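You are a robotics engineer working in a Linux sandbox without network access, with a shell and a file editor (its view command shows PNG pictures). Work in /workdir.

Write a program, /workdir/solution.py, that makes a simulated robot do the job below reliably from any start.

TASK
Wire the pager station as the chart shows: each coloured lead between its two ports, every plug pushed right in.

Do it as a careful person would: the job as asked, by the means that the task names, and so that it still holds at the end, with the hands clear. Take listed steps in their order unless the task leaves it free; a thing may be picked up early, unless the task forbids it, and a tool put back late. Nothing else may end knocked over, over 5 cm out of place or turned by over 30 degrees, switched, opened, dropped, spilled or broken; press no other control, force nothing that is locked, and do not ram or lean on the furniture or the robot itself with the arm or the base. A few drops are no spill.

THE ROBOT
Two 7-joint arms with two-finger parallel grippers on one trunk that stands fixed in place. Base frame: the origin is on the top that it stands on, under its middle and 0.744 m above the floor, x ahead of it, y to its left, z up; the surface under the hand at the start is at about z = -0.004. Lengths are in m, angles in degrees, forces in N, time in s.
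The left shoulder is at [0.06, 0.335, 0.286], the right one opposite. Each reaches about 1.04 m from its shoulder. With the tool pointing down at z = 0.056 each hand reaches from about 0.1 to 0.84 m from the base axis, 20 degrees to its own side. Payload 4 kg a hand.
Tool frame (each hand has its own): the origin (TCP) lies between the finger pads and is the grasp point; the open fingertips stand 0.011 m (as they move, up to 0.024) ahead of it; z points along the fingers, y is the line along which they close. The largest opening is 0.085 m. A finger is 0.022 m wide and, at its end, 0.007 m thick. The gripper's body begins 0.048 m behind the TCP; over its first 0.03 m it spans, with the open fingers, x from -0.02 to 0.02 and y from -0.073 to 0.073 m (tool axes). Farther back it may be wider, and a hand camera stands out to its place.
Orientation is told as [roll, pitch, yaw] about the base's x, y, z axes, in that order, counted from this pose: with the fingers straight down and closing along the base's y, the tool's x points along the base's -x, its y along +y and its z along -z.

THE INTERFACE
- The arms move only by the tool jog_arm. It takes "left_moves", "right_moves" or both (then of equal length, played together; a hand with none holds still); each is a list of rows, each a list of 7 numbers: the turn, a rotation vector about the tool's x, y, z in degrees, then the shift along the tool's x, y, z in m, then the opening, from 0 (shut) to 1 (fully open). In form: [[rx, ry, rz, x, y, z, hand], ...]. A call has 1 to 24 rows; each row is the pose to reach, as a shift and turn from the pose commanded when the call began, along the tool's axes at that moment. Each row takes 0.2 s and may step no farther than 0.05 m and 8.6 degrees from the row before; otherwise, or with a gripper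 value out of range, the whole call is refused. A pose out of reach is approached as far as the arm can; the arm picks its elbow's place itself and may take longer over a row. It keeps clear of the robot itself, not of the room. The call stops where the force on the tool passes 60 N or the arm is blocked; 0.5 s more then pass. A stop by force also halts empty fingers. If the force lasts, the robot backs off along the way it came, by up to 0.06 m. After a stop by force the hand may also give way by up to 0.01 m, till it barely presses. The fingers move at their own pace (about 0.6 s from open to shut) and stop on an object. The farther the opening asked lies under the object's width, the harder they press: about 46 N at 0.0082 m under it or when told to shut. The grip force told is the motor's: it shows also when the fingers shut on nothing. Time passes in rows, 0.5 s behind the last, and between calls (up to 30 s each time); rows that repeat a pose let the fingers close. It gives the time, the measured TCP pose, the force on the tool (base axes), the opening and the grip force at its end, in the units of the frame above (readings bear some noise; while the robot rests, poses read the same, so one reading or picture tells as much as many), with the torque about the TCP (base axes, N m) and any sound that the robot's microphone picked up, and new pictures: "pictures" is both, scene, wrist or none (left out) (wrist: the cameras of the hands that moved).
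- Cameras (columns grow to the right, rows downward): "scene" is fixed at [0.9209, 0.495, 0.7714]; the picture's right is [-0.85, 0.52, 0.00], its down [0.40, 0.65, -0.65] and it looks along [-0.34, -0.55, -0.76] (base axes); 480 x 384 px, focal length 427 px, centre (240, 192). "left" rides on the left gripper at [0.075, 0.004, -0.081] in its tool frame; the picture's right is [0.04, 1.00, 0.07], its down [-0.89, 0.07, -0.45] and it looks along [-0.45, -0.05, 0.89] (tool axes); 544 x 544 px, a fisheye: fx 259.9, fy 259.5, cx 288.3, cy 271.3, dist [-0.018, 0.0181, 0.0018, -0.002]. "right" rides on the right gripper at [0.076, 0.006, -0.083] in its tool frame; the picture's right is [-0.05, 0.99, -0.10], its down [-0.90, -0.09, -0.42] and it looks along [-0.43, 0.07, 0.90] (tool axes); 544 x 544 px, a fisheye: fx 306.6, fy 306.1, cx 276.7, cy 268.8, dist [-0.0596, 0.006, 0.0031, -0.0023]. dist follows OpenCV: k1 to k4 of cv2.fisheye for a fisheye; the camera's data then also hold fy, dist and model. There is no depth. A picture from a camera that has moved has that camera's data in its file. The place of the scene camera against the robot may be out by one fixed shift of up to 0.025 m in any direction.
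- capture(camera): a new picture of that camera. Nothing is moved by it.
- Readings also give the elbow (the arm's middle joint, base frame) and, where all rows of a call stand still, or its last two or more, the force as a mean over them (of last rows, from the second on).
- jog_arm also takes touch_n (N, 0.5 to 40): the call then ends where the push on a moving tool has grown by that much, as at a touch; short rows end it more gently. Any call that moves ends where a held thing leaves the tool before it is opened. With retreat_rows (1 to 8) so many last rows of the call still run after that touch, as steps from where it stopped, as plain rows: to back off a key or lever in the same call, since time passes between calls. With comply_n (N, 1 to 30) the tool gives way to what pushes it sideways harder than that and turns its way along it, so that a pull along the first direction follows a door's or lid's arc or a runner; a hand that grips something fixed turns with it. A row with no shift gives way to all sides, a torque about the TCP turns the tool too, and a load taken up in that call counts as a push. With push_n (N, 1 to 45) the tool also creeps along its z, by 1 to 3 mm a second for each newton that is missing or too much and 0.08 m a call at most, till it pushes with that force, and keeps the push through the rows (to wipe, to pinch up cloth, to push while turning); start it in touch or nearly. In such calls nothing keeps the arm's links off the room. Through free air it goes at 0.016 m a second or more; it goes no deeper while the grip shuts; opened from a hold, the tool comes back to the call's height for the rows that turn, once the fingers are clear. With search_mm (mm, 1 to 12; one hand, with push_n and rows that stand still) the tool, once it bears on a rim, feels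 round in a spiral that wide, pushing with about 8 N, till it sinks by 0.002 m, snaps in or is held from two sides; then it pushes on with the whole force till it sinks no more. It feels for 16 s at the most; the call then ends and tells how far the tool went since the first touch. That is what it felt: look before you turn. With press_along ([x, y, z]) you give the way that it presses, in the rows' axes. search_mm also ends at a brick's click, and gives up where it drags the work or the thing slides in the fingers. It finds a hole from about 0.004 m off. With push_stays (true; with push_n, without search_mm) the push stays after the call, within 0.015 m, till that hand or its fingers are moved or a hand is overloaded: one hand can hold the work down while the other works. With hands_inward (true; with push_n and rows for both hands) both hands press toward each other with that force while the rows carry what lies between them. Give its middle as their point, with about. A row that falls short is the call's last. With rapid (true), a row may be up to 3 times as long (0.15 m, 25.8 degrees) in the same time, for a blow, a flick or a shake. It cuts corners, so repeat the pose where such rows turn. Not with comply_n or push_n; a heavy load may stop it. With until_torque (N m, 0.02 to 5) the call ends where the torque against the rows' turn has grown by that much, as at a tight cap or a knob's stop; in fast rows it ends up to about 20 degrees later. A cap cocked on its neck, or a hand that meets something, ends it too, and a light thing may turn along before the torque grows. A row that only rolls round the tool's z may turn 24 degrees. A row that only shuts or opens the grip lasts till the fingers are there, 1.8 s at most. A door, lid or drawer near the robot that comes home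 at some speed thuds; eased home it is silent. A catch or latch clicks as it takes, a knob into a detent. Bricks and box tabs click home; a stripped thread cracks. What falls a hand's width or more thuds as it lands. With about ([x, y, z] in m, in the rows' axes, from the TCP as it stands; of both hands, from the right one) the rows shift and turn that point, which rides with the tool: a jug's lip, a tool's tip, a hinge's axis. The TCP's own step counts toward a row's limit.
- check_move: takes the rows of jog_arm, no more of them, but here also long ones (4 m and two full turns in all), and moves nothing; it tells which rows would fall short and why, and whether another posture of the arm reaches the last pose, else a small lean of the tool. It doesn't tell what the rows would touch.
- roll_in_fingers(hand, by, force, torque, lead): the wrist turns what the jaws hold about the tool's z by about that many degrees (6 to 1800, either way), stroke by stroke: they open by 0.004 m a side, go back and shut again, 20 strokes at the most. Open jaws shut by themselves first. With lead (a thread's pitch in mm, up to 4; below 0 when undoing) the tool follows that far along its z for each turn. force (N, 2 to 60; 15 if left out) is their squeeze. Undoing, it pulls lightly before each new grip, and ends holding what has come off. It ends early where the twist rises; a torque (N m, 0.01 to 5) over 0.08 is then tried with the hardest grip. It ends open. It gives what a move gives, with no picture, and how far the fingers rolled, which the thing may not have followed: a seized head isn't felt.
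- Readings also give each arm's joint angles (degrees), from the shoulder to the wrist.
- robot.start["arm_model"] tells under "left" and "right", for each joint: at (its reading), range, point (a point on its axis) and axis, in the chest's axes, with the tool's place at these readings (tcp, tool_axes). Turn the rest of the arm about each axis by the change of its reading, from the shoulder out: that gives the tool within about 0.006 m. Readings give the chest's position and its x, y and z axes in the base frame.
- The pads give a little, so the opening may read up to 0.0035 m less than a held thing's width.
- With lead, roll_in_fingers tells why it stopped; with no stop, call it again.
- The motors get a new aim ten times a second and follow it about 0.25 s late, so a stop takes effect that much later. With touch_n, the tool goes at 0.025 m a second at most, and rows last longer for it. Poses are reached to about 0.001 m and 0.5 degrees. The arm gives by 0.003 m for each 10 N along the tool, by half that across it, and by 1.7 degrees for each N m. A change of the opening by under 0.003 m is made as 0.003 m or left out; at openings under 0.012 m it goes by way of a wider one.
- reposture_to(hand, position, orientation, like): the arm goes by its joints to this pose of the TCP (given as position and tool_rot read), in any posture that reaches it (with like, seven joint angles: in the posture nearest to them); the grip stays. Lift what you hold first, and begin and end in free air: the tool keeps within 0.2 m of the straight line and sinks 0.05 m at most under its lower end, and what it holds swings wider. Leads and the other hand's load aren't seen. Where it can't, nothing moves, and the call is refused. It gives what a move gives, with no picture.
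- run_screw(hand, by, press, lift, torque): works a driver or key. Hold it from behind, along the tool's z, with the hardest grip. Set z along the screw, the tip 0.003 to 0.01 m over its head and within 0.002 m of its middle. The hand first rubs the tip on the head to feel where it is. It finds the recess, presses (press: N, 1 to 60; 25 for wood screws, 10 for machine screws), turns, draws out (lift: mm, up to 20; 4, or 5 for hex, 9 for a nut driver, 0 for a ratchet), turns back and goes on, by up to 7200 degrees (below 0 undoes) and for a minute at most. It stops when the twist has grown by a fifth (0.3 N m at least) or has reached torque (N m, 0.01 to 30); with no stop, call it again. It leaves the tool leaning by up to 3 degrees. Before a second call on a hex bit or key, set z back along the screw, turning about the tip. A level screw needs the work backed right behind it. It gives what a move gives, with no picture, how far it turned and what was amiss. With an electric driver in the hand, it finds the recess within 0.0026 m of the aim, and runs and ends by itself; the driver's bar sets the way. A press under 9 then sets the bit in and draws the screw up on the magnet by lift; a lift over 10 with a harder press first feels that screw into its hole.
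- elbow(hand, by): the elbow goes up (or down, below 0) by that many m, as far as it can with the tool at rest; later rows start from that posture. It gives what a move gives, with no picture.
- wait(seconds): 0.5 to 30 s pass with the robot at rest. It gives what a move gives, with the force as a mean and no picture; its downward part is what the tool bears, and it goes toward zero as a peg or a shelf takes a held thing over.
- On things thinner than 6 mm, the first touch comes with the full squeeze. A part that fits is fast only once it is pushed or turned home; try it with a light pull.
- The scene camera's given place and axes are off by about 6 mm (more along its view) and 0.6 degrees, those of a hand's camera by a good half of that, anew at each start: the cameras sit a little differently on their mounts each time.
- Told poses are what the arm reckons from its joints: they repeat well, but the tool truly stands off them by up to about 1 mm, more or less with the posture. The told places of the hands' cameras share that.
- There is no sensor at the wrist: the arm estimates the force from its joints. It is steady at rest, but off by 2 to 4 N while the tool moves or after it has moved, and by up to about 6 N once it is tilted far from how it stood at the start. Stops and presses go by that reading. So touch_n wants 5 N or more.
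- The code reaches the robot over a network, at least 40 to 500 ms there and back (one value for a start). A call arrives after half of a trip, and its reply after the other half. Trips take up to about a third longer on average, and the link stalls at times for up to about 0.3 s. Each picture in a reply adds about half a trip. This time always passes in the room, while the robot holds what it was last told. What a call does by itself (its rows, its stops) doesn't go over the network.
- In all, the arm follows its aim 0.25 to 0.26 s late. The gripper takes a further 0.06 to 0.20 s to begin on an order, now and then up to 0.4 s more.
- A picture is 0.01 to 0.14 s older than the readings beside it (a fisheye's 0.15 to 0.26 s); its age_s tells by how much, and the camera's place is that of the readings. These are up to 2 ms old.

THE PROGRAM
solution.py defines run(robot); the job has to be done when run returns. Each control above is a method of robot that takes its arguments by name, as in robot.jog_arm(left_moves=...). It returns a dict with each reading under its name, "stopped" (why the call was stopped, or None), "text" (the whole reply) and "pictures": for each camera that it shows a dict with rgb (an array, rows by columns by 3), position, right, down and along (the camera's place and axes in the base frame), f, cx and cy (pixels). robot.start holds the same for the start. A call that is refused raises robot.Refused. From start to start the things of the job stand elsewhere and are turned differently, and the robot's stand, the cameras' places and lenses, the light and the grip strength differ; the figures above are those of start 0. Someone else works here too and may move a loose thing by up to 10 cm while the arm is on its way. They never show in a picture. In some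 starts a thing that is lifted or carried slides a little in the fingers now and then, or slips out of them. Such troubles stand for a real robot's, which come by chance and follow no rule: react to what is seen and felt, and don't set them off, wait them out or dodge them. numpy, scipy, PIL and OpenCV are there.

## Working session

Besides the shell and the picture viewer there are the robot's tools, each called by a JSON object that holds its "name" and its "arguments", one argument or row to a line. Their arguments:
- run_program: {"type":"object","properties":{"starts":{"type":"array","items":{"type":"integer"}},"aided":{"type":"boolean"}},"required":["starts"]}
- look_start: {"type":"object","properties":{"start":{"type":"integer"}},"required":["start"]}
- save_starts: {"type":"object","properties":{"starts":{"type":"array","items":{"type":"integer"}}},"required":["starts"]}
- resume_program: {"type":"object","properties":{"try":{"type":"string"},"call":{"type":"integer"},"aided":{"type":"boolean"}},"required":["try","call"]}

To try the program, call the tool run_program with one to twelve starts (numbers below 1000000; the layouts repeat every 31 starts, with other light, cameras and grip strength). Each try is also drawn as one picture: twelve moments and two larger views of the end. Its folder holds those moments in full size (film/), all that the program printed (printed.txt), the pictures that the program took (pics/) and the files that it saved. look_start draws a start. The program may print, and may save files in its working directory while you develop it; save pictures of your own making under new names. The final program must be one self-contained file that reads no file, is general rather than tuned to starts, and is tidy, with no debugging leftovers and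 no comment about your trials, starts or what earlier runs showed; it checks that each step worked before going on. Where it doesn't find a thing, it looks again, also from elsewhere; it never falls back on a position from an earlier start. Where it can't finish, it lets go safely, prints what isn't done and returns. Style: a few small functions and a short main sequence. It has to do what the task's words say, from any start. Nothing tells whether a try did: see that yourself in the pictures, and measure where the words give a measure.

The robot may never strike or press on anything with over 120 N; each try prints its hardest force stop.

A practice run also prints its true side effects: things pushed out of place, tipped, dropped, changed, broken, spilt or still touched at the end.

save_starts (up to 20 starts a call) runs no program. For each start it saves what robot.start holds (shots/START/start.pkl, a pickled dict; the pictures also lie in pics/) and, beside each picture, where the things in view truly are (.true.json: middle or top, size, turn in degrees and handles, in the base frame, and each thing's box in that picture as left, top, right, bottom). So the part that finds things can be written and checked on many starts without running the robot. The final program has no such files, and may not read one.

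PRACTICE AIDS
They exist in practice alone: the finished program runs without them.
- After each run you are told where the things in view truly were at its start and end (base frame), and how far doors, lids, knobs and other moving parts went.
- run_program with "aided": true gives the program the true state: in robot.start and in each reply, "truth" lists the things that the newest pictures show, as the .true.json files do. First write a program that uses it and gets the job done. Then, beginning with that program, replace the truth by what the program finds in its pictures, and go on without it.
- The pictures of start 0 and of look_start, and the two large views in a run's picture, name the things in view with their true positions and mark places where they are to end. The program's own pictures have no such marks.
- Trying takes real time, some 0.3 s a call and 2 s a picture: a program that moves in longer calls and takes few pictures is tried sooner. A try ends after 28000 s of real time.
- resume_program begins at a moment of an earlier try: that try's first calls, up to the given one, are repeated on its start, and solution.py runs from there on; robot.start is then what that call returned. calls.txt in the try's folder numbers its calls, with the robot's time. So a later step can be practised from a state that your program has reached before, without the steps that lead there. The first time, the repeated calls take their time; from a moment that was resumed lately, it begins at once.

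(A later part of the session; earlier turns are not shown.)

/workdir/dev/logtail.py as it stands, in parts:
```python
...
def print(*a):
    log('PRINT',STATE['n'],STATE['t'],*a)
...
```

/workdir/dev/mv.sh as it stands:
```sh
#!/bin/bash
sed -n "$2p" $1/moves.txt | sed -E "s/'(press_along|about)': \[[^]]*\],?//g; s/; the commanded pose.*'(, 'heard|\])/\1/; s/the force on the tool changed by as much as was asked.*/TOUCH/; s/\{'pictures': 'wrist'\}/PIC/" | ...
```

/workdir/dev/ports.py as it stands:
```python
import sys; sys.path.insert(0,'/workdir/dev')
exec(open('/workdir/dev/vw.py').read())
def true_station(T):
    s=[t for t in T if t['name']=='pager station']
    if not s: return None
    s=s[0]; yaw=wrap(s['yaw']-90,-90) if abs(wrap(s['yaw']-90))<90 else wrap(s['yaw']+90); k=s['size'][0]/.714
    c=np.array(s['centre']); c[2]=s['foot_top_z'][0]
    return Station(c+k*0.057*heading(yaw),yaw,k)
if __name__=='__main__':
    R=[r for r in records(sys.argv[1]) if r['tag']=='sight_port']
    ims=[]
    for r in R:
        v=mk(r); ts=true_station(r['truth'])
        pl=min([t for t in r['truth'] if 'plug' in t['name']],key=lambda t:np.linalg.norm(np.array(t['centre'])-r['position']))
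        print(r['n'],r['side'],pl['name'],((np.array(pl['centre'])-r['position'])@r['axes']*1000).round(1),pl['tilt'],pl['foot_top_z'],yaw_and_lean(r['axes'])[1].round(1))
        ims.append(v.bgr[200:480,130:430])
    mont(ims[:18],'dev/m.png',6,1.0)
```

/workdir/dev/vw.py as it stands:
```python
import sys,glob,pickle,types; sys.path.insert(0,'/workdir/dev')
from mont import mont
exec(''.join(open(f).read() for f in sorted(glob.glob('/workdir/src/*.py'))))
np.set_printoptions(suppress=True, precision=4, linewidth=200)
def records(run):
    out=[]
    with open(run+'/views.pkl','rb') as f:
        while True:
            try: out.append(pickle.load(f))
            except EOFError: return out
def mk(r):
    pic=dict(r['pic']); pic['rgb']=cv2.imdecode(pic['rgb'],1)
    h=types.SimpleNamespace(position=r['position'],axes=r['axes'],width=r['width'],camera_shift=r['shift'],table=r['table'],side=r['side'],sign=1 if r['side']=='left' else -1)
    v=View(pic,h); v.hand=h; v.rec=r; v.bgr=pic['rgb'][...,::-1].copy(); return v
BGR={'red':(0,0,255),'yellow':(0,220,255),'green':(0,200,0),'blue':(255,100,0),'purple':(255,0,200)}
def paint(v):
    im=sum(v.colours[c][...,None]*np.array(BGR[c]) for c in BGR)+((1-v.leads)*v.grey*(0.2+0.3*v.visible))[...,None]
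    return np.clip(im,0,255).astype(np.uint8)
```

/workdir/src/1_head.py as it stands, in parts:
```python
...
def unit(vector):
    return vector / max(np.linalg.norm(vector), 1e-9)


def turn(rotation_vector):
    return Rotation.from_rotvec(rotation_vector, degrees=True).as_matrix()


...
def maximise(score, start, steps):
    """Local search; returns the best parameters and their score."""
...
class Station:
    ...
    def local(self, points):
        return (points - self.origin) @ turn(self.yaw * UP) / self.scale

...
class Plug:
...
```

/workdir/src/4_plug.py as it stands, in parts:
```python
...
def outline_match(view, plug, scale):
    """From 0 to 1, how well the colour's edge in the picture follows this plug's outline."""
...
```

View /workdir/dev/m2.png

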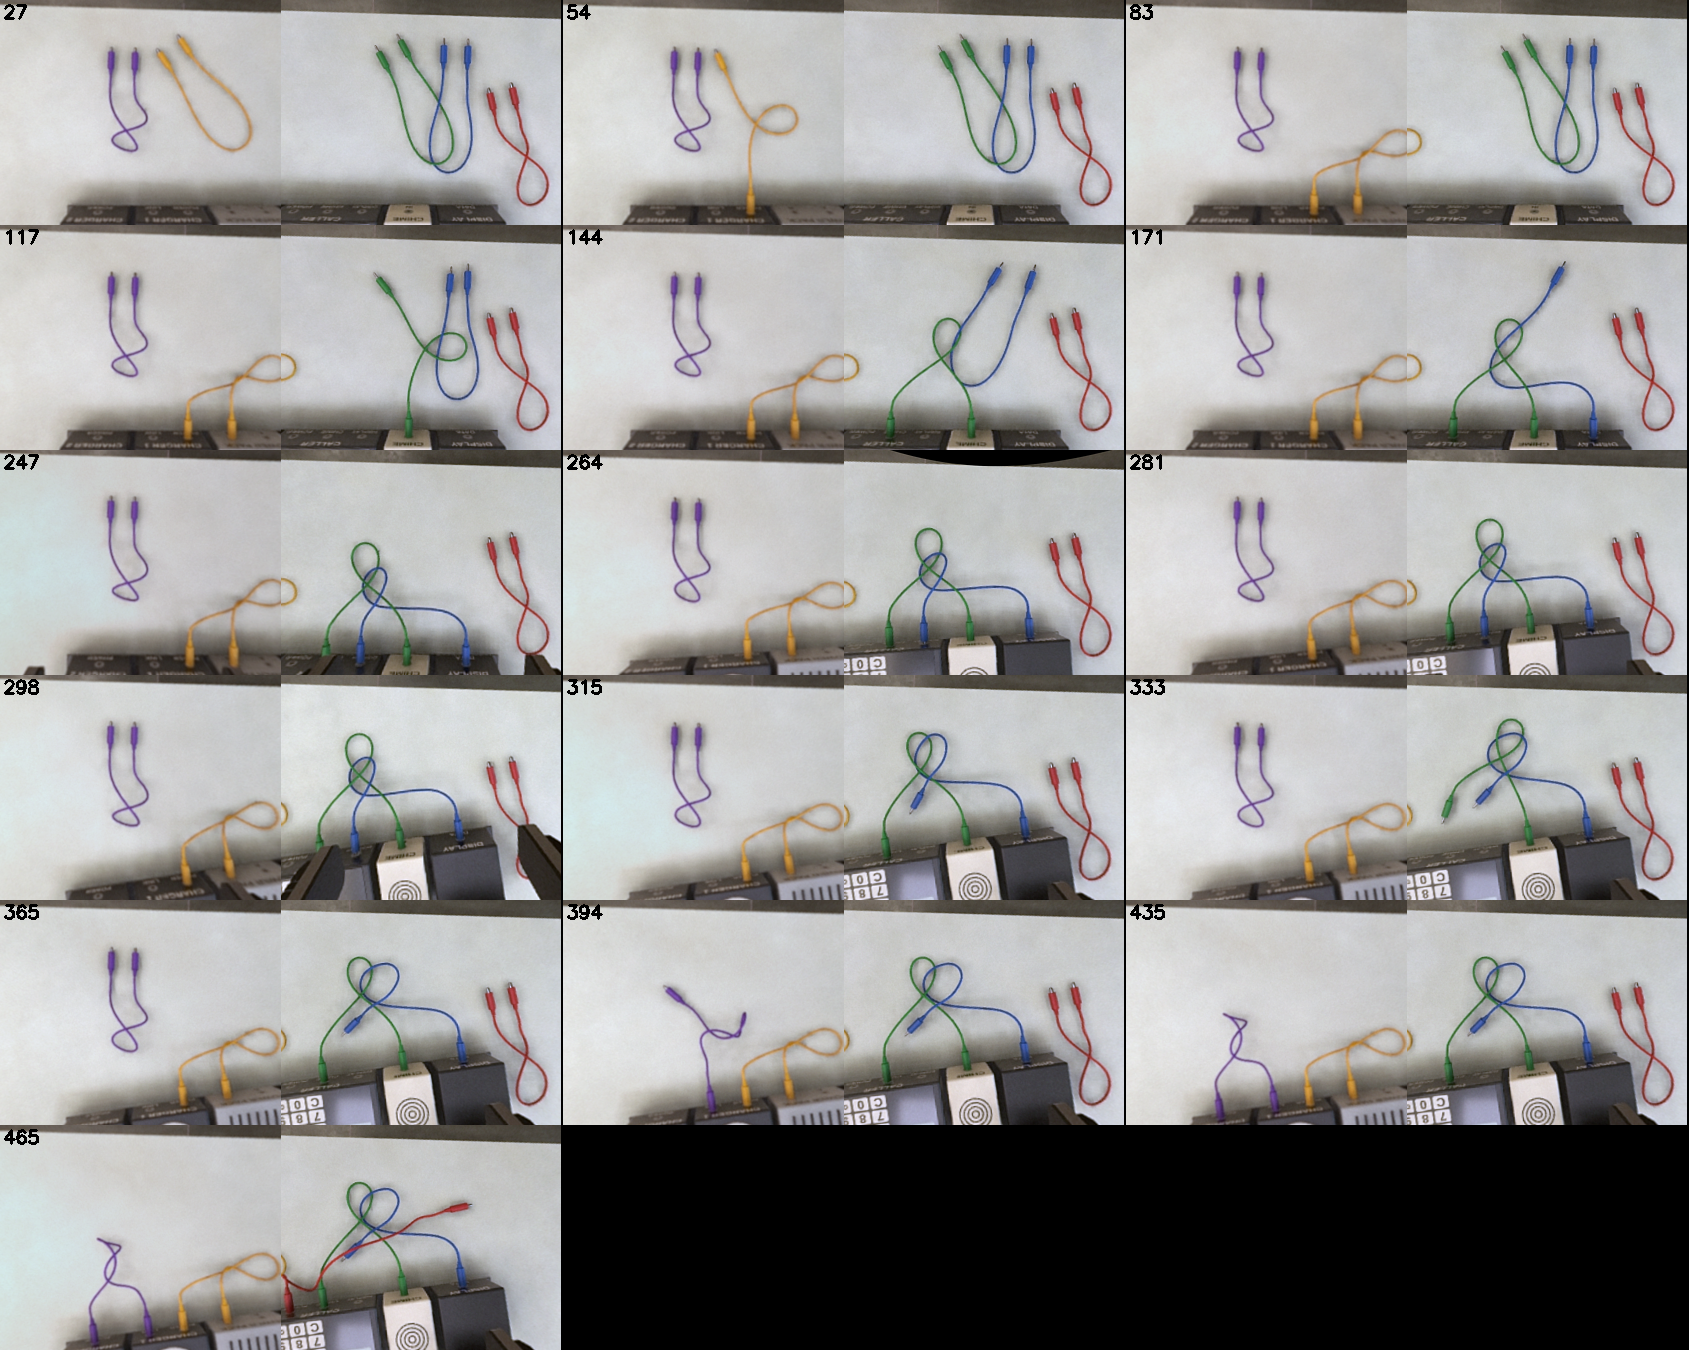

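View /workdir/dev/m.png

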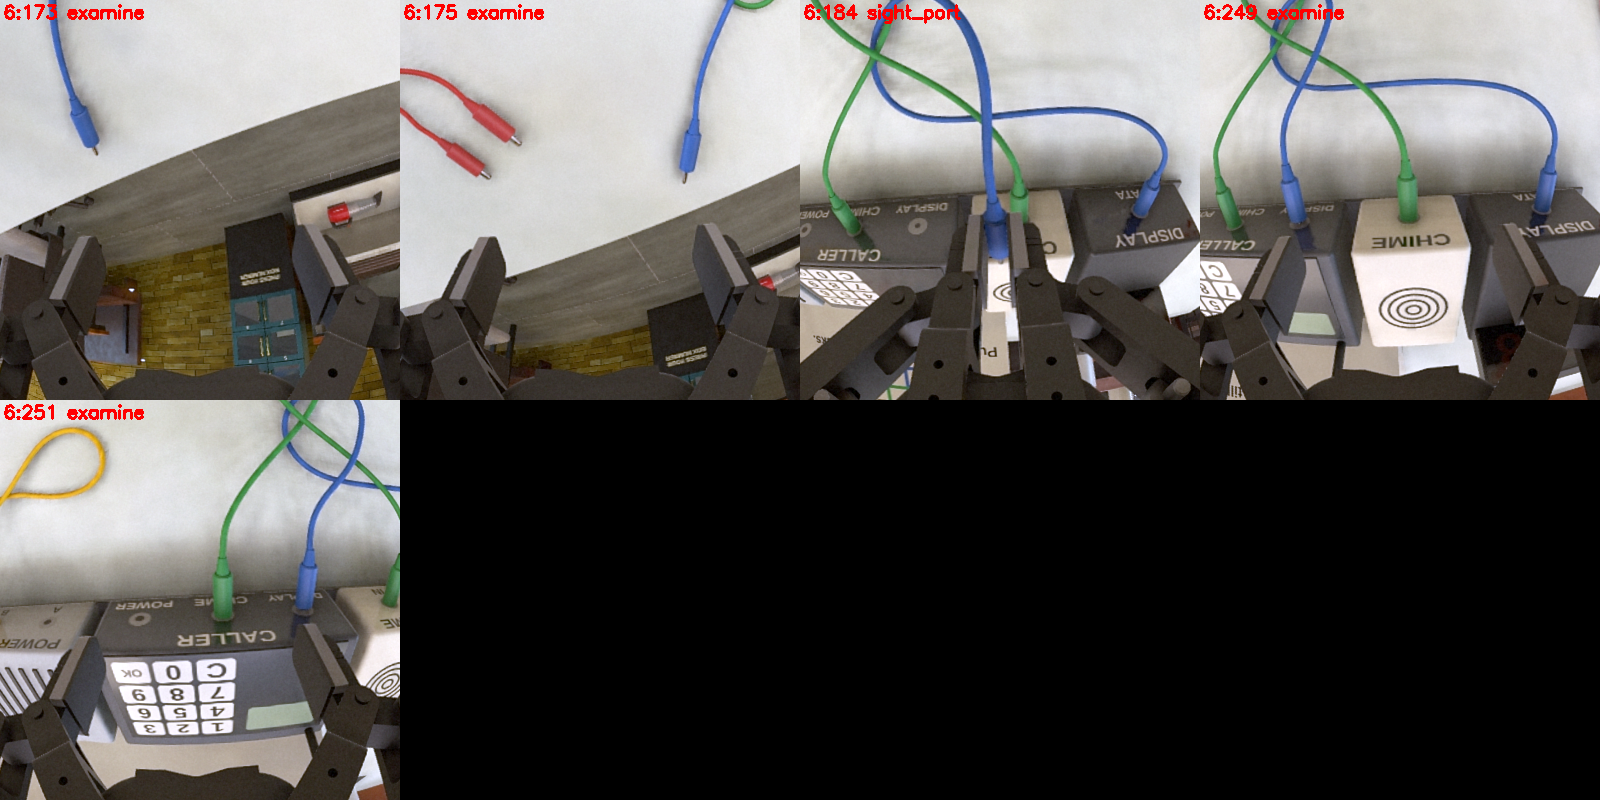

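```bash
cd /workdir && dev/mv.sh runs/011_start6 191,191 500; dev/mv.sh runs/011_start6 201,212 200;  dev/mv.sh runs/011_start6 238,241 200; dev/mv.sh runs/011_start6 421,427 260; cat runs/011*/moves.txt | grep -o "heard: [a-z, ]*" | sort | uniq -c; grep -c "would meet" runs/011*/moves.txt; python3 - <<'E'
import sys; sys.path.insert(0,'/workdir/dev')
from ports import *
for r in records('/workdir/runs/011_start6'):
    if r['n'] in (184,247,251):
        T=r['truth']; ts=true_station(T)
        if ts: st=ts
        if r['n']==184:
            pl=min([t for t in T if 'plug' in t['name']],key=lambda t:np.linalg.norm(np.array(t['centre'])-r['position'])); print(pl,((np.array(pl['centre'])-r['position'])@r['axes']*1000).round(1))
        else: print([(t['name'][:4],(st.local(np.array(t['centre']))*1000).round(1).tolist(),t['tilt']) for t in T if 'plug' in t['name'] and t['centre'][2]>0.02])
E
```

```text
191 t=416.9 r n=3 [0.5071 0.0009 0.0542] err=[-21.9 -6.5 1. ] [-0.5, -16.5, -163.1] F=[ 0.6 1.2 -0.8] w=0.0103 J=[ 32 60 -5 59 -1 77 -17] {'push_n': 23, 'search_mm': 7, } ['the right tool went since the first touch: [-0.0063, -0.002, 0.0004]', 'stopped in row 3 (right hand): it sank and bears again, or is held from two sides]
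201 t=424.6 r n=1 [0.509 0.001 0.0523] err=[ 0.8 0.2 -0.2] [-0.8, -23.3, -163.6] F=[21.3 8.5 -1.8] w=0.0103 J=[ 31 66 -5 47 -3 89 -17] {} 
202 t=425.4 r n=1 [0.508 0.0009 0.054 ] err=[-1. -0.1 1.7] [-0.7, -20.7, -163.5] F=[21.8 8.5 -3.7] w=0.0103 J=[ 31 63 -5 52 -2 85 -17] {} 
203 t=426.1 r n=1 [0.5072 0.0003 0.055 ] err=[-0.8 -0.6 1. ] [-0.9, -18.5, -163.4] F=[22.4 8.1 -3.9] w=0.0103 J=[ 31 61 -5 56 -2 80 -17] {} 
204 t=426.9 r n=1 [0.5062 0.0001 0.0557] err=[-1. -0.2 0.7] [-0.9, -16.3, -163.5] F=[23.3 8.1 -4.7] w=0.0103 J=[ 31 59 -5 60 -2 77 -17] {} 
205 t=427.6 r n=1 [ 0.505 -0.0003 0.056 ] err=[-1.2 -0.4 0.3] [-0.9, -13.9, -163.5] F=[23.4 9.9 -6.4] w=0.0103 J=[ 32 57 -5 64 -1 72 -18] {} 
206 t=428.4 r n=1 [ 0.5037 -0.0005 0.0561] err=[-1.3 -0.2 0.1] [-1.0, -11.3, -163.6] F=[22.9 10.5 -8.4] w=0.0103 J=[ 32 55 -5 68 -1 68 -18] {} 
207 t=429.1 r n=1 [ 0.5029 -0.001 0.0561] err=[-0.8 -0.5 0. ] [-1.0, -9.3, -163.7] F=[22.4 10.4 -7.9] w=0.0103 J=[ 32 53 -4 71 0 64 -19] {} 
208 t=429.9 r n=1 [ 0.5014 -0.0014 0.0564] err=[-1.5 -0.4 0.3] [-1.1, -6.7, -163.7] F=[ 23.9 11.1 -12.3] w=0.0103 J=[ 33 52 -4 75 0 60 -19] {} 
209 t=430.6 r n=1 [ 0.4999 -0.002 0.0567] err=[-1.5 -0.6 0.3] [-0.9, -4.2, -163.7] F=[ 24.5 11.8 -14.6] w=0.0103 J=[ 33 50 -4 78 1 56 -20] {} 
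210 t=431.4 r n=1 [ 0.5001 -0.0015 0.056 ] err=[ 0.2 0.5 -0.7] [-1.0, -6.1, -163.2] F=[ 22.8 10.8 -13.6] w=0.0103 J=[ 33 51 -4 76 0 59 -19] {} 
211 t=432.1 r n=1 [ 0.5005 -0.0014 0.0564] err=[0.4 0.1 0.4] [-0.8, -8.7, -163.3] F=[ 22.3 10.2 -10.7] w=0.0103 J=[ 32 53 -4 72 0 63 -19] {} 
212 t=432.9 r n=1 [ 0.5014 -0.0014 0.0565] err=[0.9 0. 0.1] [-1.1, -11.4, -163.2] F=[21. 10.9 -8.5] w=0.0103 J=[ 32 55 -5 68 -1 68 -18] {} 
238 t=453.4 r n=2 [ 0.4997 -0.0024 0.0585] err=[-4.7 -1.2 -0.5] [-1.3, -10.9, -163.7] F=[0.4 0.9 0.9] w=0.0103 J=[ 32 54 -5 70 -1 67 -18] ['stops so far: 1']
239 t=455.0 r n=4 [ 0.5008 -0.0014 0.0573] err=[-56.4 -16.2 -1.2] [-0.8, -13.8, -163.3] F=[-0.8 1.4 -0.9] w=0.0103 J=[ 32 56 -5 65 -1 72 -18] {'touch_n': 30} ['stops so far: 1', "stopped in row 2 (rig
240 t=456.1 r n=8 [ 0.5008 -0.0014 0.0573] err=[ 0. 0. 31.] [-0.8, -13.8, -163.3] F=[-0.9 2. -2.2] w=0.0103 J=[ 32 56 -5 65 -1 72 -18] {'touch_n': 8} ['stops so far: 1', "stopped in row 3 (right hand)
241 t=457.1 r n=1 [ 0.5008 -0.0014 0.0576] err=[0. 0. 0.3] [-0.9, -13.7, -163.3] F=[-1.3 2.2 -1.5] w=0.0273 J=[ 32 56 -5 65 -1 72 -18] ['stops so far: 1']
421 t=778.4 l n=2 [0.3656 0.4075 0.052 ] err=[-10.2 -4.9 -0.4] [-0.5, -2.6, -154.1] F=[3.7 0.9 2. ] w=0.0103 J=[ 2 31 22 128 -25 28 14] ['stops so far: 1']
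422 t=779.3 l n=1 [0.3645 0.4072 0.0516] err=[-1.1 -0.3 -0.4] [-0.6, -3.3, -153.6] F=[ 0.1 -1.1 1.6] w=0.0273 J=[ 2 31 23 128 -24 29 13] ['stops so far: 1']
423 t=781.3 l n=6 [0.3638 0.4071 0.1702] err=[-0.7 -0.1 0.2] [-0.5, -3.2, -153.7] F=[-0.1 -1.4 -0.5] w=0.0273 J=[ 12 15 32 120 -10 51 0] ['stops so far: 1']
424 t=783.0 r n=6 [0.3669 0.2809 0.1393] err=[ -1. 0.1 -30.7] [-20.5, -0.1, -154.2] F=[-1.6 -0.5 -1.8] w=0.0 J=[ 50 53 -12 59 -10 58 -26] ['stops so far: 1']
425 t=784.4 l n=4 [0.4196 0.3345 0.2506] err=[ -9.4 12.8 -11.1] [-0.9, 7.2, -153.5] F=[-10.9 26.4 -19.9] w=0.0812 J=[ 28 7 28 112 1 56 -27] ['stops so far: 1']
426 t=785.1 l n=1 [0.4297 0.3266 0.2646] err=[0.7 4.9 2.9] [1.1, 7.8, -153.8] F=[-12.5 35.3 -14.2] w=0.0816 J=[ 28 6 28 110 0 58 -26] ['stops so far: 1']
427 t=785.9 l n=1 [0.4315 0.3236 0.2654] err=[2.5 1.9 3.7] [1.6, 8.1, -153.7] F=[-10. 39.6 -8.8] w=0.0821 J=[ 28 6 28 110 -1 57 -26] ['stops so far: 1']
      3 heard: pop
     40 heard: snap
runs/011_start0/moves.txt:0
runs/011_start10/moves.txt:0
runs/011_start3/moves.txt:0
runs/011_start6/moves.txt:1
{'name': 'blue station plug', 'centre': [0.536, -0.049, 0.072], 'size': [0.011, 0.011, 0.05], 'yaw': 116.0, 'tilt': 92, 'foot_top_z': [0.064, 0.08]} [-4.4  0.1 23.3]
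[('blue', [16.5, -135.6, 32.9], 92), ('blue', [14.6, -298.8, 34.0], 90), ('gree', [13.3, -83.3, 34.0], 90), ('gree', [14.0, -207.7, 34.0], 90), ('yell', [13.6, 93.2, 34.0], 90), ('yell', [13.7, 160.6, 34.0], 91)]
[('blue', [16.5, -135.6, 32.9], 92), ('blue', [14.6, -298.8, 34.0], 90), ('gree', [13.3, -83.3, 34.0], 90), ('gree', [14.0, -207.7, 34.0], 90), ('yell', [13.6, 93.2, 34.0], 90), ('yell', [13.7, 160.6, 34.0], 91)]
```

```bash
cd /workdir && cat > dev/inhand.py <<'E'
import sys; sys.path.insert(0,'/workdir/dev')
from ports import *
E=[]
for run in sys.argv[1:]:
  for r in records(run):
    if r['tag']!='sight_port' or not r['truth']: continue
    v=mk(r); pl=min([t for t in r['truth'] if 'plug' in t['name']],key=lambda t:np.linalg.norm(np.array(t['centre'])-r['position']))
    col=pl['name'].split()[0]; ax=unit(-r['axes'][:,0]*(1,1,0)); c=np.array(pl['centre'])+ax*(-0.0018 if col in('blue','green') else 0.0003)
    side=r['axes'][:,1]
    def P(a,y,p): return Plug(col,c+a*ax+y*side,turn(p*side)@ax)
    b,f=maximise(lambda x:outline_match(v,P(*x),1.0),[0,0,0],[0.002,0.0005,5])
    E.append((b[0]*1000,b[1]*1000,b[2],f)); print(run[-7:],r['n'],col,np.round(E[-1],1),round(f,2),pl['tilt'],end=' | ')
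print(); print(np.mean(E,0),np.std(E,0))
E
python3 dev/inhand.py runs/011*; dev/mv.sh runs/011_start3 317,319 300;  dev/mv.sh runs/011_start3 338,340 300
```

```text
_start0 39 purple [0.7 0.3 0.7 0.7] 0.74 93 | _start0 66 purple [-0.3  0.7 -6.7  0.7] 0.7 92 | _start0 93 green [ 0.  -0.6 -4.6  0.7] 0.74 93 | _start0 120 green [  0.1  -0.8 -11.    0.6] 0.59 92 | _start0 149 blue [ 0.4  0.1 -0.2  0.7] 0.66 92 | _start0 177 blue [ 0.2 -0.2 -4.   0.7] 0.74 92 | _start0 208 yellow [-0.3  0.9 -9.1  0.8] 0.81 92 | _start0 239 yellow [ -0.5   0.3 -18.3   0.7] 0.73 90 | _start0 268 red [ 0.3 -0.8  0.4  0.6] 0.56 93 | _start0 305 red [ 0.3 -0.  -0.1  0.7] 0.67 92 | start10 43 green [ 0.7 -0.  -3.2  0.8] 0.75 93 | start10 91 blue [0.7 0.1 0.3 0.8] 0.78 92 | start10 118 blue [-0.7  0.8 -2.8  0.7] 0.74 93 | start10 148 yellow [ 1.4  0.4 -3.7  0.7] 0.74 92 | start10 186 purple [ 0.1  0.2 -5.3  0.7] 0.71 93 | start10 215 purple [ 1.7  0.9 -3.   0.8] 0.77 92 | start10 271 red [0.4 0.4 3.4 0.5] 0.55 93 | start10 300 red [-0.8  0.5  3.   0.5] 0.53 93 | start10 340 yellow [ 1.3 -0.1 -4.   0.7] 0.67 92 | start10 386 yellow [ 1.2  0.1 -2.7  0.7] 0.67 92 | _start3 42 green [ 0.6 -1.1 -4.4  0.7] 0.75 92 | _start3 69 green [ 1.  -0.5 -3.6  0.8] 0.78 93 | _start3 98 yellow [ 1.4 -0.  -9.3  0.8] 0.78 92 | _start3 128 yellow [  0.6  -0.2 -11.2   0.8] 0.78 93 | _start3 155 purple [ 0.8 -0.1 -6.2  0.8] 0.77 92 | _start3 182 purple [ 1.7 -0.5 -2.6  0.7] 0.73 92 | _start3 211 blue [ 0.8 -1.1 -1.2  0.7] 0.74 95 | _start3 242 blue [ 0.4 -0.4 -1.6  0.8] 0.81 92 | _start3 271 red [ 0.8 -0.3  2.7  0.5] 0.52 92 | _start6 39 yellow [ 0.7 -0.1  0.8  0.7] 0.68 93 | _start6 66 yellow [ -2.3   1.3 -16.3   0.6] 0.63 93 | _start6 95 green [-0.6  0.5 -3.2  0.7] 0.67 92 | _start6 129 green [ 1.   0.4 -2.9  0.7] 0.66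 92 | _start6 156 blue [-0.2 -0.1 -0.6  0.7] 0.71 93 | _start6 184 blue [-0.7  0.2  0.1  0.7] 0.72 92 | _start6 346 green [-0.4  0.  -3.6  0.6] 0.65 94 | _start6 379 purple [ 0.4 -0.1 -0.1  0.6] 0.64 92 | _start6 406 purple [0.9 0.6 2.7 0.6] 0.6 93 | _start6 450 red [-1.1 -0.7 -5.7  0.6] 0.57 92 | _start6 478 red [ 0.5 -0.2  3.9  0.5] 0.48 92 | _start6 505 blue [-0.8 -0.2 -1.8  0.7] 0.69 94 | 
[ 0.2961  0.0155 -3.2871  0.6878] [0.8195 0.5238 4.8086 0.0829]
317 t=709.3 r n=24 [ 0.5877 -0.1356 0.0959] err=[0.6 0.4 0.9] [-0.1, 0.0, -124.7] F=[ 1.3 -0.3 -1.3] w=0.0211 J=[ 15 46 -10 78 8 57 29] 
318 t=712.1 r n=2 [ 0.5863 -0.136 0.0403] err=[-0.8 -0. 0.1] [-0.3, 0.0, -124.8] F=[ 0.2 -0.4 0.1] w=0.0211 J=[16 51 -8 80 7 50 30] {'touch_n': 10} 
319 t=714.0 r n=6 [ 0.5866 -0.1354 0.0289] err=[-0.5 0.6 8.7] [-0.3, 0.2, -124.6] F=[-2.4 1.5 1.2] w=0.0217 J=[16 52 -8 81 8 48 30] {'touch_n': 8} ["stopped in row 6 (right hand): TOUCH
338 t=751.2 r n=2 [ 0.5861 -0.1364 0.0953] err=[ 0.1 -0.9 0.3] [0.1, -0.4, 57.8] F=[ 0.7 -0.4 -0.6] w=0.0217 J=[ 37 48 32 80 -28 60 -122] 
339 t=754.1 r n=2 [ 0.5855 -0.1356 0.0399] err=[-0.5 -0.1 -0.3] [0.0, 0.2, 57.8] F=[0.2 0.4 1.7] w=0.0217 J=[ 37 53 31 82 -30 54 -120] {'touch_n': 10} 
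340 t=755.9 r n=5 [ 0.5846 -0.1339 0.0273] err=[-1.4 1.6 7.1] [0.5, 0.0, 57.7] F=[-1.6 -0.4 2.2] w=0.0217 J=[ 36 54 30 82 -31 53 -120] {'touch_n': 8} ["stopped in row 5 (right hand): TOUCH
```

```bash
cd /workdir && ls && ls dev runs && wc -l src/*.py && cat src/1_head.py
```

```text
dev
pics
runs
shots
solution.py
src
start0
dev:
ba.pkl
ba.py
base.py
build.sh
cam.py
col.py
exp1.py
exp2.py
fing.py
fing2.py
inhand.py
lg.sh
logtail.py
m.png
m2.png
mont.py
mv.sh
plg.py
ports.py
show.py
stat.py
stn.py
stn2.py
tops.py
vw.py

runs:
003_start0
004_start0
004_start3
004_start33
005_start0
006_start3
007_start0
007_start10
007_start29
007_start6
008_start3
009_start3
010_start3
011_start0
011_start10
011_start3
011_start6
012_start10
012_start19
012_start26
012_start32
  243 src/1_head.py
   73 src/2_station.py
   40 src/3_chart.py
   70 src/4_plug.py
   82 src/5_hand.py
  302 src/6_job.py
  810 total
"""Wires the pager station as its chart shows.

The hands' cameras find the station, read the chart and find the plugs. One hand takes a plug
from the table and pushes it into its port while the other holds the station down.
Lengths are in m, angles in degrees, forces in N.
"""
from dataclasses import dataclass, replace

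import cv2
import numpy as np
from scipy import ndimage
from scipy.optimize import minimize
from scipy.spatial.transform import Rotation

UP = np.array([0.0, 0.0, 1.0])

# Robot
FULL_OPENING = 0.085
FINGERTIP = 0.0242          # ahead of the TCP, with the fingers nearly shut
WRIST = 0.31                # behind the TCP
EASY_REACH = 0.68           # from shoulder to wrist, with the elbow still bent
FULL_REACH = 0.715
PAD_HALF_WIDTH = 0.011
GIVE = 0.0006               # of the arm, for each newton across the fingers

# Station. Its frame: x out of the front, y along the row of units, z up from the table.
PORTS = np.array([-0.2995, -0.208, -0.136, -0.0833, -0.0306, 0.0385, 0.0922, 0.1603, 0.214, 0.2995])
PORT_HEIGHT = 0.035
JACK_PORTS = range(4)       # these take thin, long pins; the others take power plugs
STATION_HEIGHT = 0.066
STATION_DEPTH = 0.105
UNITS = ((-0.346, -0.252, 0.2), (-0.240, -0.176, 1.0), (-0.164, -0.003, 0.2),
         (0.009, 0.122, 0.7), (0.134, 0.240, 0.2), (0.252, 0.346, 0.2))   # from, to, lightness
BARE_TOPS = np.array([-0.208, -0.127, 0.03, 0.065, 0.1, 0.187, 0.299])    # no keys to press here

# Leads
COLOURS = {"red": (-42, 23, 0.36), "yellow": (23, 80, 0.34), "green": (80, 180, 0.23),
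           "blue": (180, 243, 0.29), "purple": (243, 318, 0.22)}    # hue from, to, least saturation
PLUG_HALF_LENGTH = 0.0143   # of the coloured body
PLUG_RADIUS = 0.0057

# Handling
ROUNDS = 40                 # of looking at the table and then handling one plug
CARRY_HEIGHT = 0.1          # of the TCP over the table
PLUG_OPENING = 0.021        # of the fingers around a plug
GRIP_PLACE = -0.003         # along the plug, from the middle of its body
HOLD_DOWN_FORCE = 42
SEATING_FORCES = (23, 24, 32)
SAG = 2.5                   # by which the push tips the plug
CORD_FORCE = 14


class Setback(Exception):
    """A step did not work out; the table has to be looked at again."""


# ---------------------------------------------------------------- geometry

def unit(vector):
    return vector / max(np.linalg.norm(vector), 1e-9)


def turn(rotation_vector):
    return Rotation.from_rotvec(rotation_vector, degrees=True).as_matrix()


def heading(yaw, pitch=0.0):
    yaw, pitch = np.radians([yaw, pitch])
    return np.array([np.cos(yaw) * np.cos(pitch), np.sin(yaw) * np.cos(pitch), np.sin(pitch)])


def yaw_of(vector):
    return np.degrees(np.arctan2(vector[1], vector[0]))


def wrap(angle, lowest=-180.0):
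    return (angle - lowest) % 360 + lowest


def swing(start, end):
    """The rotation vector that turns one direction into another by the shortest way."""
    normal = np.cross(start, end)
    return unit(normal) * np.degrees(np.arctan2(np.linalg.norm(normal), start @ end))


def attitude(yaw, lean=(0.0, 0.0, 0.0)):
    """Tool axes: fingers down and camera looking towards yaw, then turned by lean."""
    return turn(lean) @ turn(yaw * UP) @ np.diag([-1.0, 1.0, -1.0])


def yaw_and_lean(axes):
    lean = swing(-UP, axes[:, 2])
    return yaw_of(-turn(-lean) @ axes[:, 0]), lean


def grid(xs, ys, zs):
    return np.stack(np.meshgrid(xs, ys, zs, indexing="ij"), axis=-1).squeeze()


def maximise(score, start, steps):
    """Local search; returns the best parameters and their score."""
    start, steps = np.asarray(start, float), np.asarray(steps, float)
    simplex = np.vstack([np.zeros(len(start)), np.eye(len(start))])
    for size in (1.0, -0.5):
        best = minimize(lambda x: -score(start + x * steps), simplex[0], method="Nelder-Mead",
                        options={"initial_simplex": size * simplex, "xatol": 0.02, "fatol": 1e-4})
        start = start + best.x * steps
    return start, -best.fun


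@dataclass
class Station:
    origin: np.ndarray
    yaw: float
    scale: float = 1.0

    def at(self, points):
        return self.origin + self.scale * np.asarray(points) @ turn(self.yaw * UP).T

    def local(self, points):
        return (points - self.origin) @ turn(self.yaw * UP) / self.scale

    def port(self, index):
        return self.at([0, PORTS[index], PORT_HEIGHT])

    @property
    def outward(self):
        return heading(self.yaw)

    @property
    def along(self):
        return heading(self.yaw + 90)


@dataclass
class Plug:
    colour: str
    centre: np.ndarray      # of the coloured body
    axis: np.ndarray        # towards the pin

    def at(self, points):
        side = unit(np.cross(UP, self.axis))
        return self.centre + np.asarray(points) @ [self.axis, side, np.cross(self.axis, side)]


# ---------------------------------------------------------------- pictures

class View:
    """A picture from a hand's camera."""

    def __init__(self, picture, hand):
        self.lens = picture
        self.position = picture["position"] + hand.axes @ hand.camera_shift
        self.axes = np.column_stack([picture[name] for name in ("right", "down", "along")])
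        rgb = np.float32(picture["rgb"])
        self.grey = rgb.mean(axis=2)
        self._hide_gripper(hand)
        self.colours = colour_masks(rgb, self.visible > 0)
        self.leads = sum(self.colours.values())

    def pixels(self, points):
        lens, ray = self.lens, (points - self.position) @ self.axes
        off_axis = np.maximum(np.hypot(ray[..., 0], ray[..., 1]), 1e-9)
        angle = np.minimum(np.arctan2(off_axis, ray[..., 2]), 1.4)
        radius = angle * np.polyval([*lens["dist"][::-1], 1.0], angle ** 2)
        return (ray[..., :2] * (radius / off_axis)[..., None] * (lens["f"], lens["fy"])
                + (lens["cx"], lens["cy"]))

    def sample(self, image, points):
        return values_at(image, self.pixels(points))

    def hide(self, corners):
        cv2.fillConvexPoly(self.visible, cv2.convexHull(np.int32(self.pixels(corners.reshape(-1, 3)))), 0)

    def _hide_gripper(self, hand):
        self.visible = np.zeros_like(self.grey)
        middle = int(self.lens["cx"]), int(self.lens["cy"])
        rim = self.pixels(self.position + self.axes @ heading(0, 32))
        cv2.circle(self.visible, middle, int(np.linalg.norm(rim - middle)), 1, -1)
        pad, tip = hand.width / 2, FINGERTIP - 0.013 * (hand.width / FULL_OPENING) ** 2
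        parts = (grid([-0.012, 0.012], [pad - 0.001, pad + 0.016], [tip - 0.04, tip + 0.002]),
                 grid([-0.018, 0.018], [pad, pad + 0.04], [tip - 0.06, tip - 0.036]),
                 grid([-0.02, 0.025], [0.005, 0.04, 0.075], [-0.07, -0.04]),
                 grid([-0.04, 0.04], [0.0, 0.04, 0.08], [-0.08, -0.052]))
        for part in parts:
            for side in (-1, 1):
                self.hide(hand.position + part * (1, side, 1) @ hand.axes.T)


def values_at(image, pixels):
    return ndimage.map_coordinates(image, [pixels[..., 1], pixels[..., 0]], order=1)


def balanced(rgb, visible):
    """Hue, saturation and value, with the light background as white and the gripper as grey."""
    def measure(white):
        level = dark.mean() / white.mean(axis=-1, keepdims=True)
        even = np.maximum(level + (rgb - dark) * (1 - level) / (white - dark), 0)
        hue, saturation, value = cv2.split(cv2.cvtColor(np.float32(even), cv2.COLOR_RGB2HSV))
        return hue, saturation * value / (value + 0.15), value

    shown = rgb[visible]
    white = np.median(shown[shown.sum(axis=1) >= np.median(shown.sum(axis=1))], axis=0)
    dark = np.median(rgb[-90:-20, 180:-180], axis=(0, 1))
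    _, saturation, value = measure(white)
    plain = (visible & (saturation < 0.25) & (value > 0.5))[::4, ::4, None]
    tint = ((ndimage.gaussian_filter(rgb[::4, ::4] * plain, (6, 6, 0)) + 0.02 * white)
            / (ndimage.gaussian_filter(np.float32(plain), (6, 6, 0)) + 0.02))
    return measure(cv2.resize(tint, visible.shape[::-1]))


def colour_masks(rgb, visible):
    """For each lead colour, how surely each pixel has it, from 0 to 1."""
    hue, saturation, _ = balanced(cv2.GaussianBlur(rgb, (0, 0), 0.6), visible)
    return {colour: np.clip(0.5 + (saturation - least) / 0.16, 0, 1) * (wrap(hue, low) < high)
            for colour, (low, high, least) in COLOURS.items()}


def camera_shift(view, hand):
    """How far the camera truly sits from its told place, by the outline of the open pads."""
    corner = np.radians(np.linspace(0, 90, 5))
    x = np.r_[0.006 + 0.005 * np.cos(corner[2:]), np.linspace(0.004, -0.004, 5),
              -0.006 - 0.005 * np.sin(corner), np.full(10, -0.011)]
    z = np.r_[0.006 + 0.005 * np.sin(corner[2:]), np.full(5, 0.011),
              0.006 + 0.005 * np.cos(corner), np.linspace(0.003, -0.022, 10)]
    brightness = np.log(view.grey + 20)

    def contrast(shift, reach):
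        steps = []
        for side in (-1, 1):
            outline = np.column_stack([x, np.full(len(x), side * hand.width / 2), z])
            edge = view.pixels(hand.position + (outline - shift[..., None, :]) @ hand.axes.T)
            across = np.gradient(edge, axis=-2)[..., ::-1] * (-side, side)
            across *= reach / np.linalg.norm(across, axis=-1, keepdims=True)
            steps.append(values_at(brightness, edge + across) - values_at(brightness, edge - across))
        return np.mean(steps, axis=(0, -1))

    shifts = grid(*[np.linspace(-0.009, 0.009, 19)] * 3).reshape(-1, 3)
    rough = shifts[contrast(shifts, 2.0).argmax()]
    shift, sharpness = maximise(lambda shift: contrast(shift, 1.0), rough, [0.001] * 3)
    return shift if sharpness > 0.2 else None
```

```bash
cd /workdir && cat src/2_station.py src/3_chart.py
```

```text
# ---------------------------------------------------------------- finding the station

def station_top(step):
    """Points on the station's top and how light each is."""
    points = grid(np.arange(-STATION_DEPTH + 0.002, -0.002, step), np.arange(-0.344, 0.344, step),
                  STATION_HEIGHT)
    x, y = points[..., 0], points[..., 1]
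    lightness = np.full(x.shape, 0.2, np.float32)
    for low, high, value in UNITS:
        lightness[(y > low) & (y < high)] = value
    keypad = (abs(y + 0.0525) < 0.0365) & (abs(x + 0.043) < 0.039)
    vents = (abs(y - 0.065) < 0.042) & (abs(x + 0.052) < 0.038)
    discs = (np.hypot(x + 0.052, y - 0.187) < 0.042) | (np.hypot(x + 0.052, y - 0.299) < 0.042)
    lightness[keypad], lightness[vents], lightness[discs] = 0.8, 0.55, 1.0
    return points, lightness


def correlation(first, second, weight):
    (first_spread, joint), (_, second_spread) = np.cov(first.ravel(), second.ravel(),
                                                       aweights=weight.ravel() + 1e-9)
    return joint / np.sqrt(first_spread * second_spread + 1e-9)


def search_station(views):
    """The station's rough place, from a top view of the whole table."""
    points, lightness = station_top(0.005)
    area = grid(np.arange(-0.25, 0.2, 0.005), np.arange(-0.7, 0.7, 0.005), STATION_HEIGHT)
    found = []
    for yaw in range(-36, 37, 3):
        frame = Station(np.array([0.47, 0.0, 0.0]), yaw)
        plane = frame.at(area)
        weights = [view.sample(view.visible, plane) + 1e-6 for view in views]
        greys = [view.sample(view.grey / view.grey.mean(), plane) for view in views]
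        top = np.float32(np.average(greys, axis=0, weights=weights))
        _, match, _, (column, row) = cv2.minMaxLoc(cv2.matchTemplate(top, lightness, cv2.TM_CCOEFF_NORMED))
        found.append((match, Station(frame.at(area[row, column] - points[0, 0]), yaw)))
    return max(found, key=lambda entry: entry[0])[1]


def find_station(views, table):
    """The station as the views show it, or None."""
    points, lightness = station_top(0.002)

    def station_of(x, y, yaw, scale):
        return Station(np.array([x, y, table]), yaw, scale)

    def likeness(parameters):
        top = station_of(*parameters).at(points)
        return np.mean([correlation(view.sample(view.grey, top), lightness, view.sample(view.visible, top))
                        for view in views])

    rough = search_station(views)
    best, match = maximise(likeness, [*rough.origin[:2], rough.yaw, 1.0], [0.005, 0.005, 1.5, 0.02])
    return station_of(*best) if match > 0.65 and abs(best[3] - 1) < 0.12 else None


def find_port(view, station, index):
    """The mouth of a free port near where the station's place puts it, or None."""
    step = 0.0003
    face = next(value for low, high, value in UNITS if low < PORTS[index] < high)
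    radius = np.linalg.norm(grid(0, *[np.arange(-33, 34) * step] * 2), axis=-1)
    hole = 0.002 if index in JACK_PORTS else 0.003
    pattern = np.select([radius < hole, radius < 0.0075], [0.05, 0.65], face)
    pattern = cv2.GaussianBlur(np.float32(pattern), (0, 0), 2)
    plane = station.at(grid(0, *[np.arange(-70, 71) * step] * 2) + (0, PORTS[index], PORT_HEIGHT))
    matches = cv2.matchTemplate(view.sample(view.grey, plane), pattern, cv2.TM_CCOEFF_NORMED)
    _, match, _, (column, row) = cv2.minMaxLoc(matches)
    if match < 0.6:
        return None
    ray = plane[row + 33, column + 33] - view.position
    return view.position + ray * (station.port(index)[2] - view.position[2]) / ray[2]


# ---------------------------------------------------------------- reading the chart

def mean_over(image, shape):
    return cv2.filter2D(image, -1, np.float32(shape / shape.sum()), borderType=cv2.BORDER_CONSTANT)


def peaks(score, count, spacing):
    """The highest places of a map, as (row, column), at least spacing cells apart."""
    score, found = score.copy(), []
    for _ in range(count):
        row, column = np.unravel_index(score.argmax(), score.shape)
        found.append((row, column))
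        cv2.circle(score, (int(column), int(row)), spacing, -9, -1)
    return found


def chart_colours(view, station):
    """The colour for each port, or None. The chart draws the ports as a row of dots, in the
    station's own order and spacing, and each lead as a line that hangs from two of them."""
    slope = station.at([-0.26, 0, 0.16]), heading(station.yaw + 180, 65), station.along
    cells = grid(np.arange(-0.18, 0.18, 0.001), np.arange(-0.4, 0.4, 0.001), 0)[..., :2]
    pixels = view.pixels(slope[0] + cells @ slope[1:])
    up, side = np.mgrid[-24:25, -24:25]
    radius = np.hypot(up, side)
    dots = []
    for colour, mask in view.colours.items():
        chart = values_at(mask * view.visible, pixels)
        dot = mean_over(chart, radius < 3)
        line = mean_over(cv2.dilate(chart, np.ones((1, 11))), (side == 0) & (up < -6))
        around = mean_over(chart, (abs(radius - 11) < 2) & (up > -5))
        above = mean_over(cv2.dilate(chart, np.ones((1, 11))), (side == 0) & (abs(up - 11) < 3))
        score = np.minimum(dot, 2 * line) - 4 * around - above
        dots += [(column, row, score[row, column], colour) for row, column in peaks(score, 2, 20)]
    columns, rows, scores, colours = zip(*sorted(dots))
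    pitch = (columns[-1] - columns[0]) / (len(PORTS) - 1)
    off_row = rows - np.polyval(np.polyfit(PORTS, rows, 2), PORTS)
    off_place = columns - np.polyval(np.polyfit(PORTS, columns, 2), PORTS)
    return colours if min(scores) > 0.2 and np.hypot(off_row, off_place).max() < 0.15 * pitch else None
```

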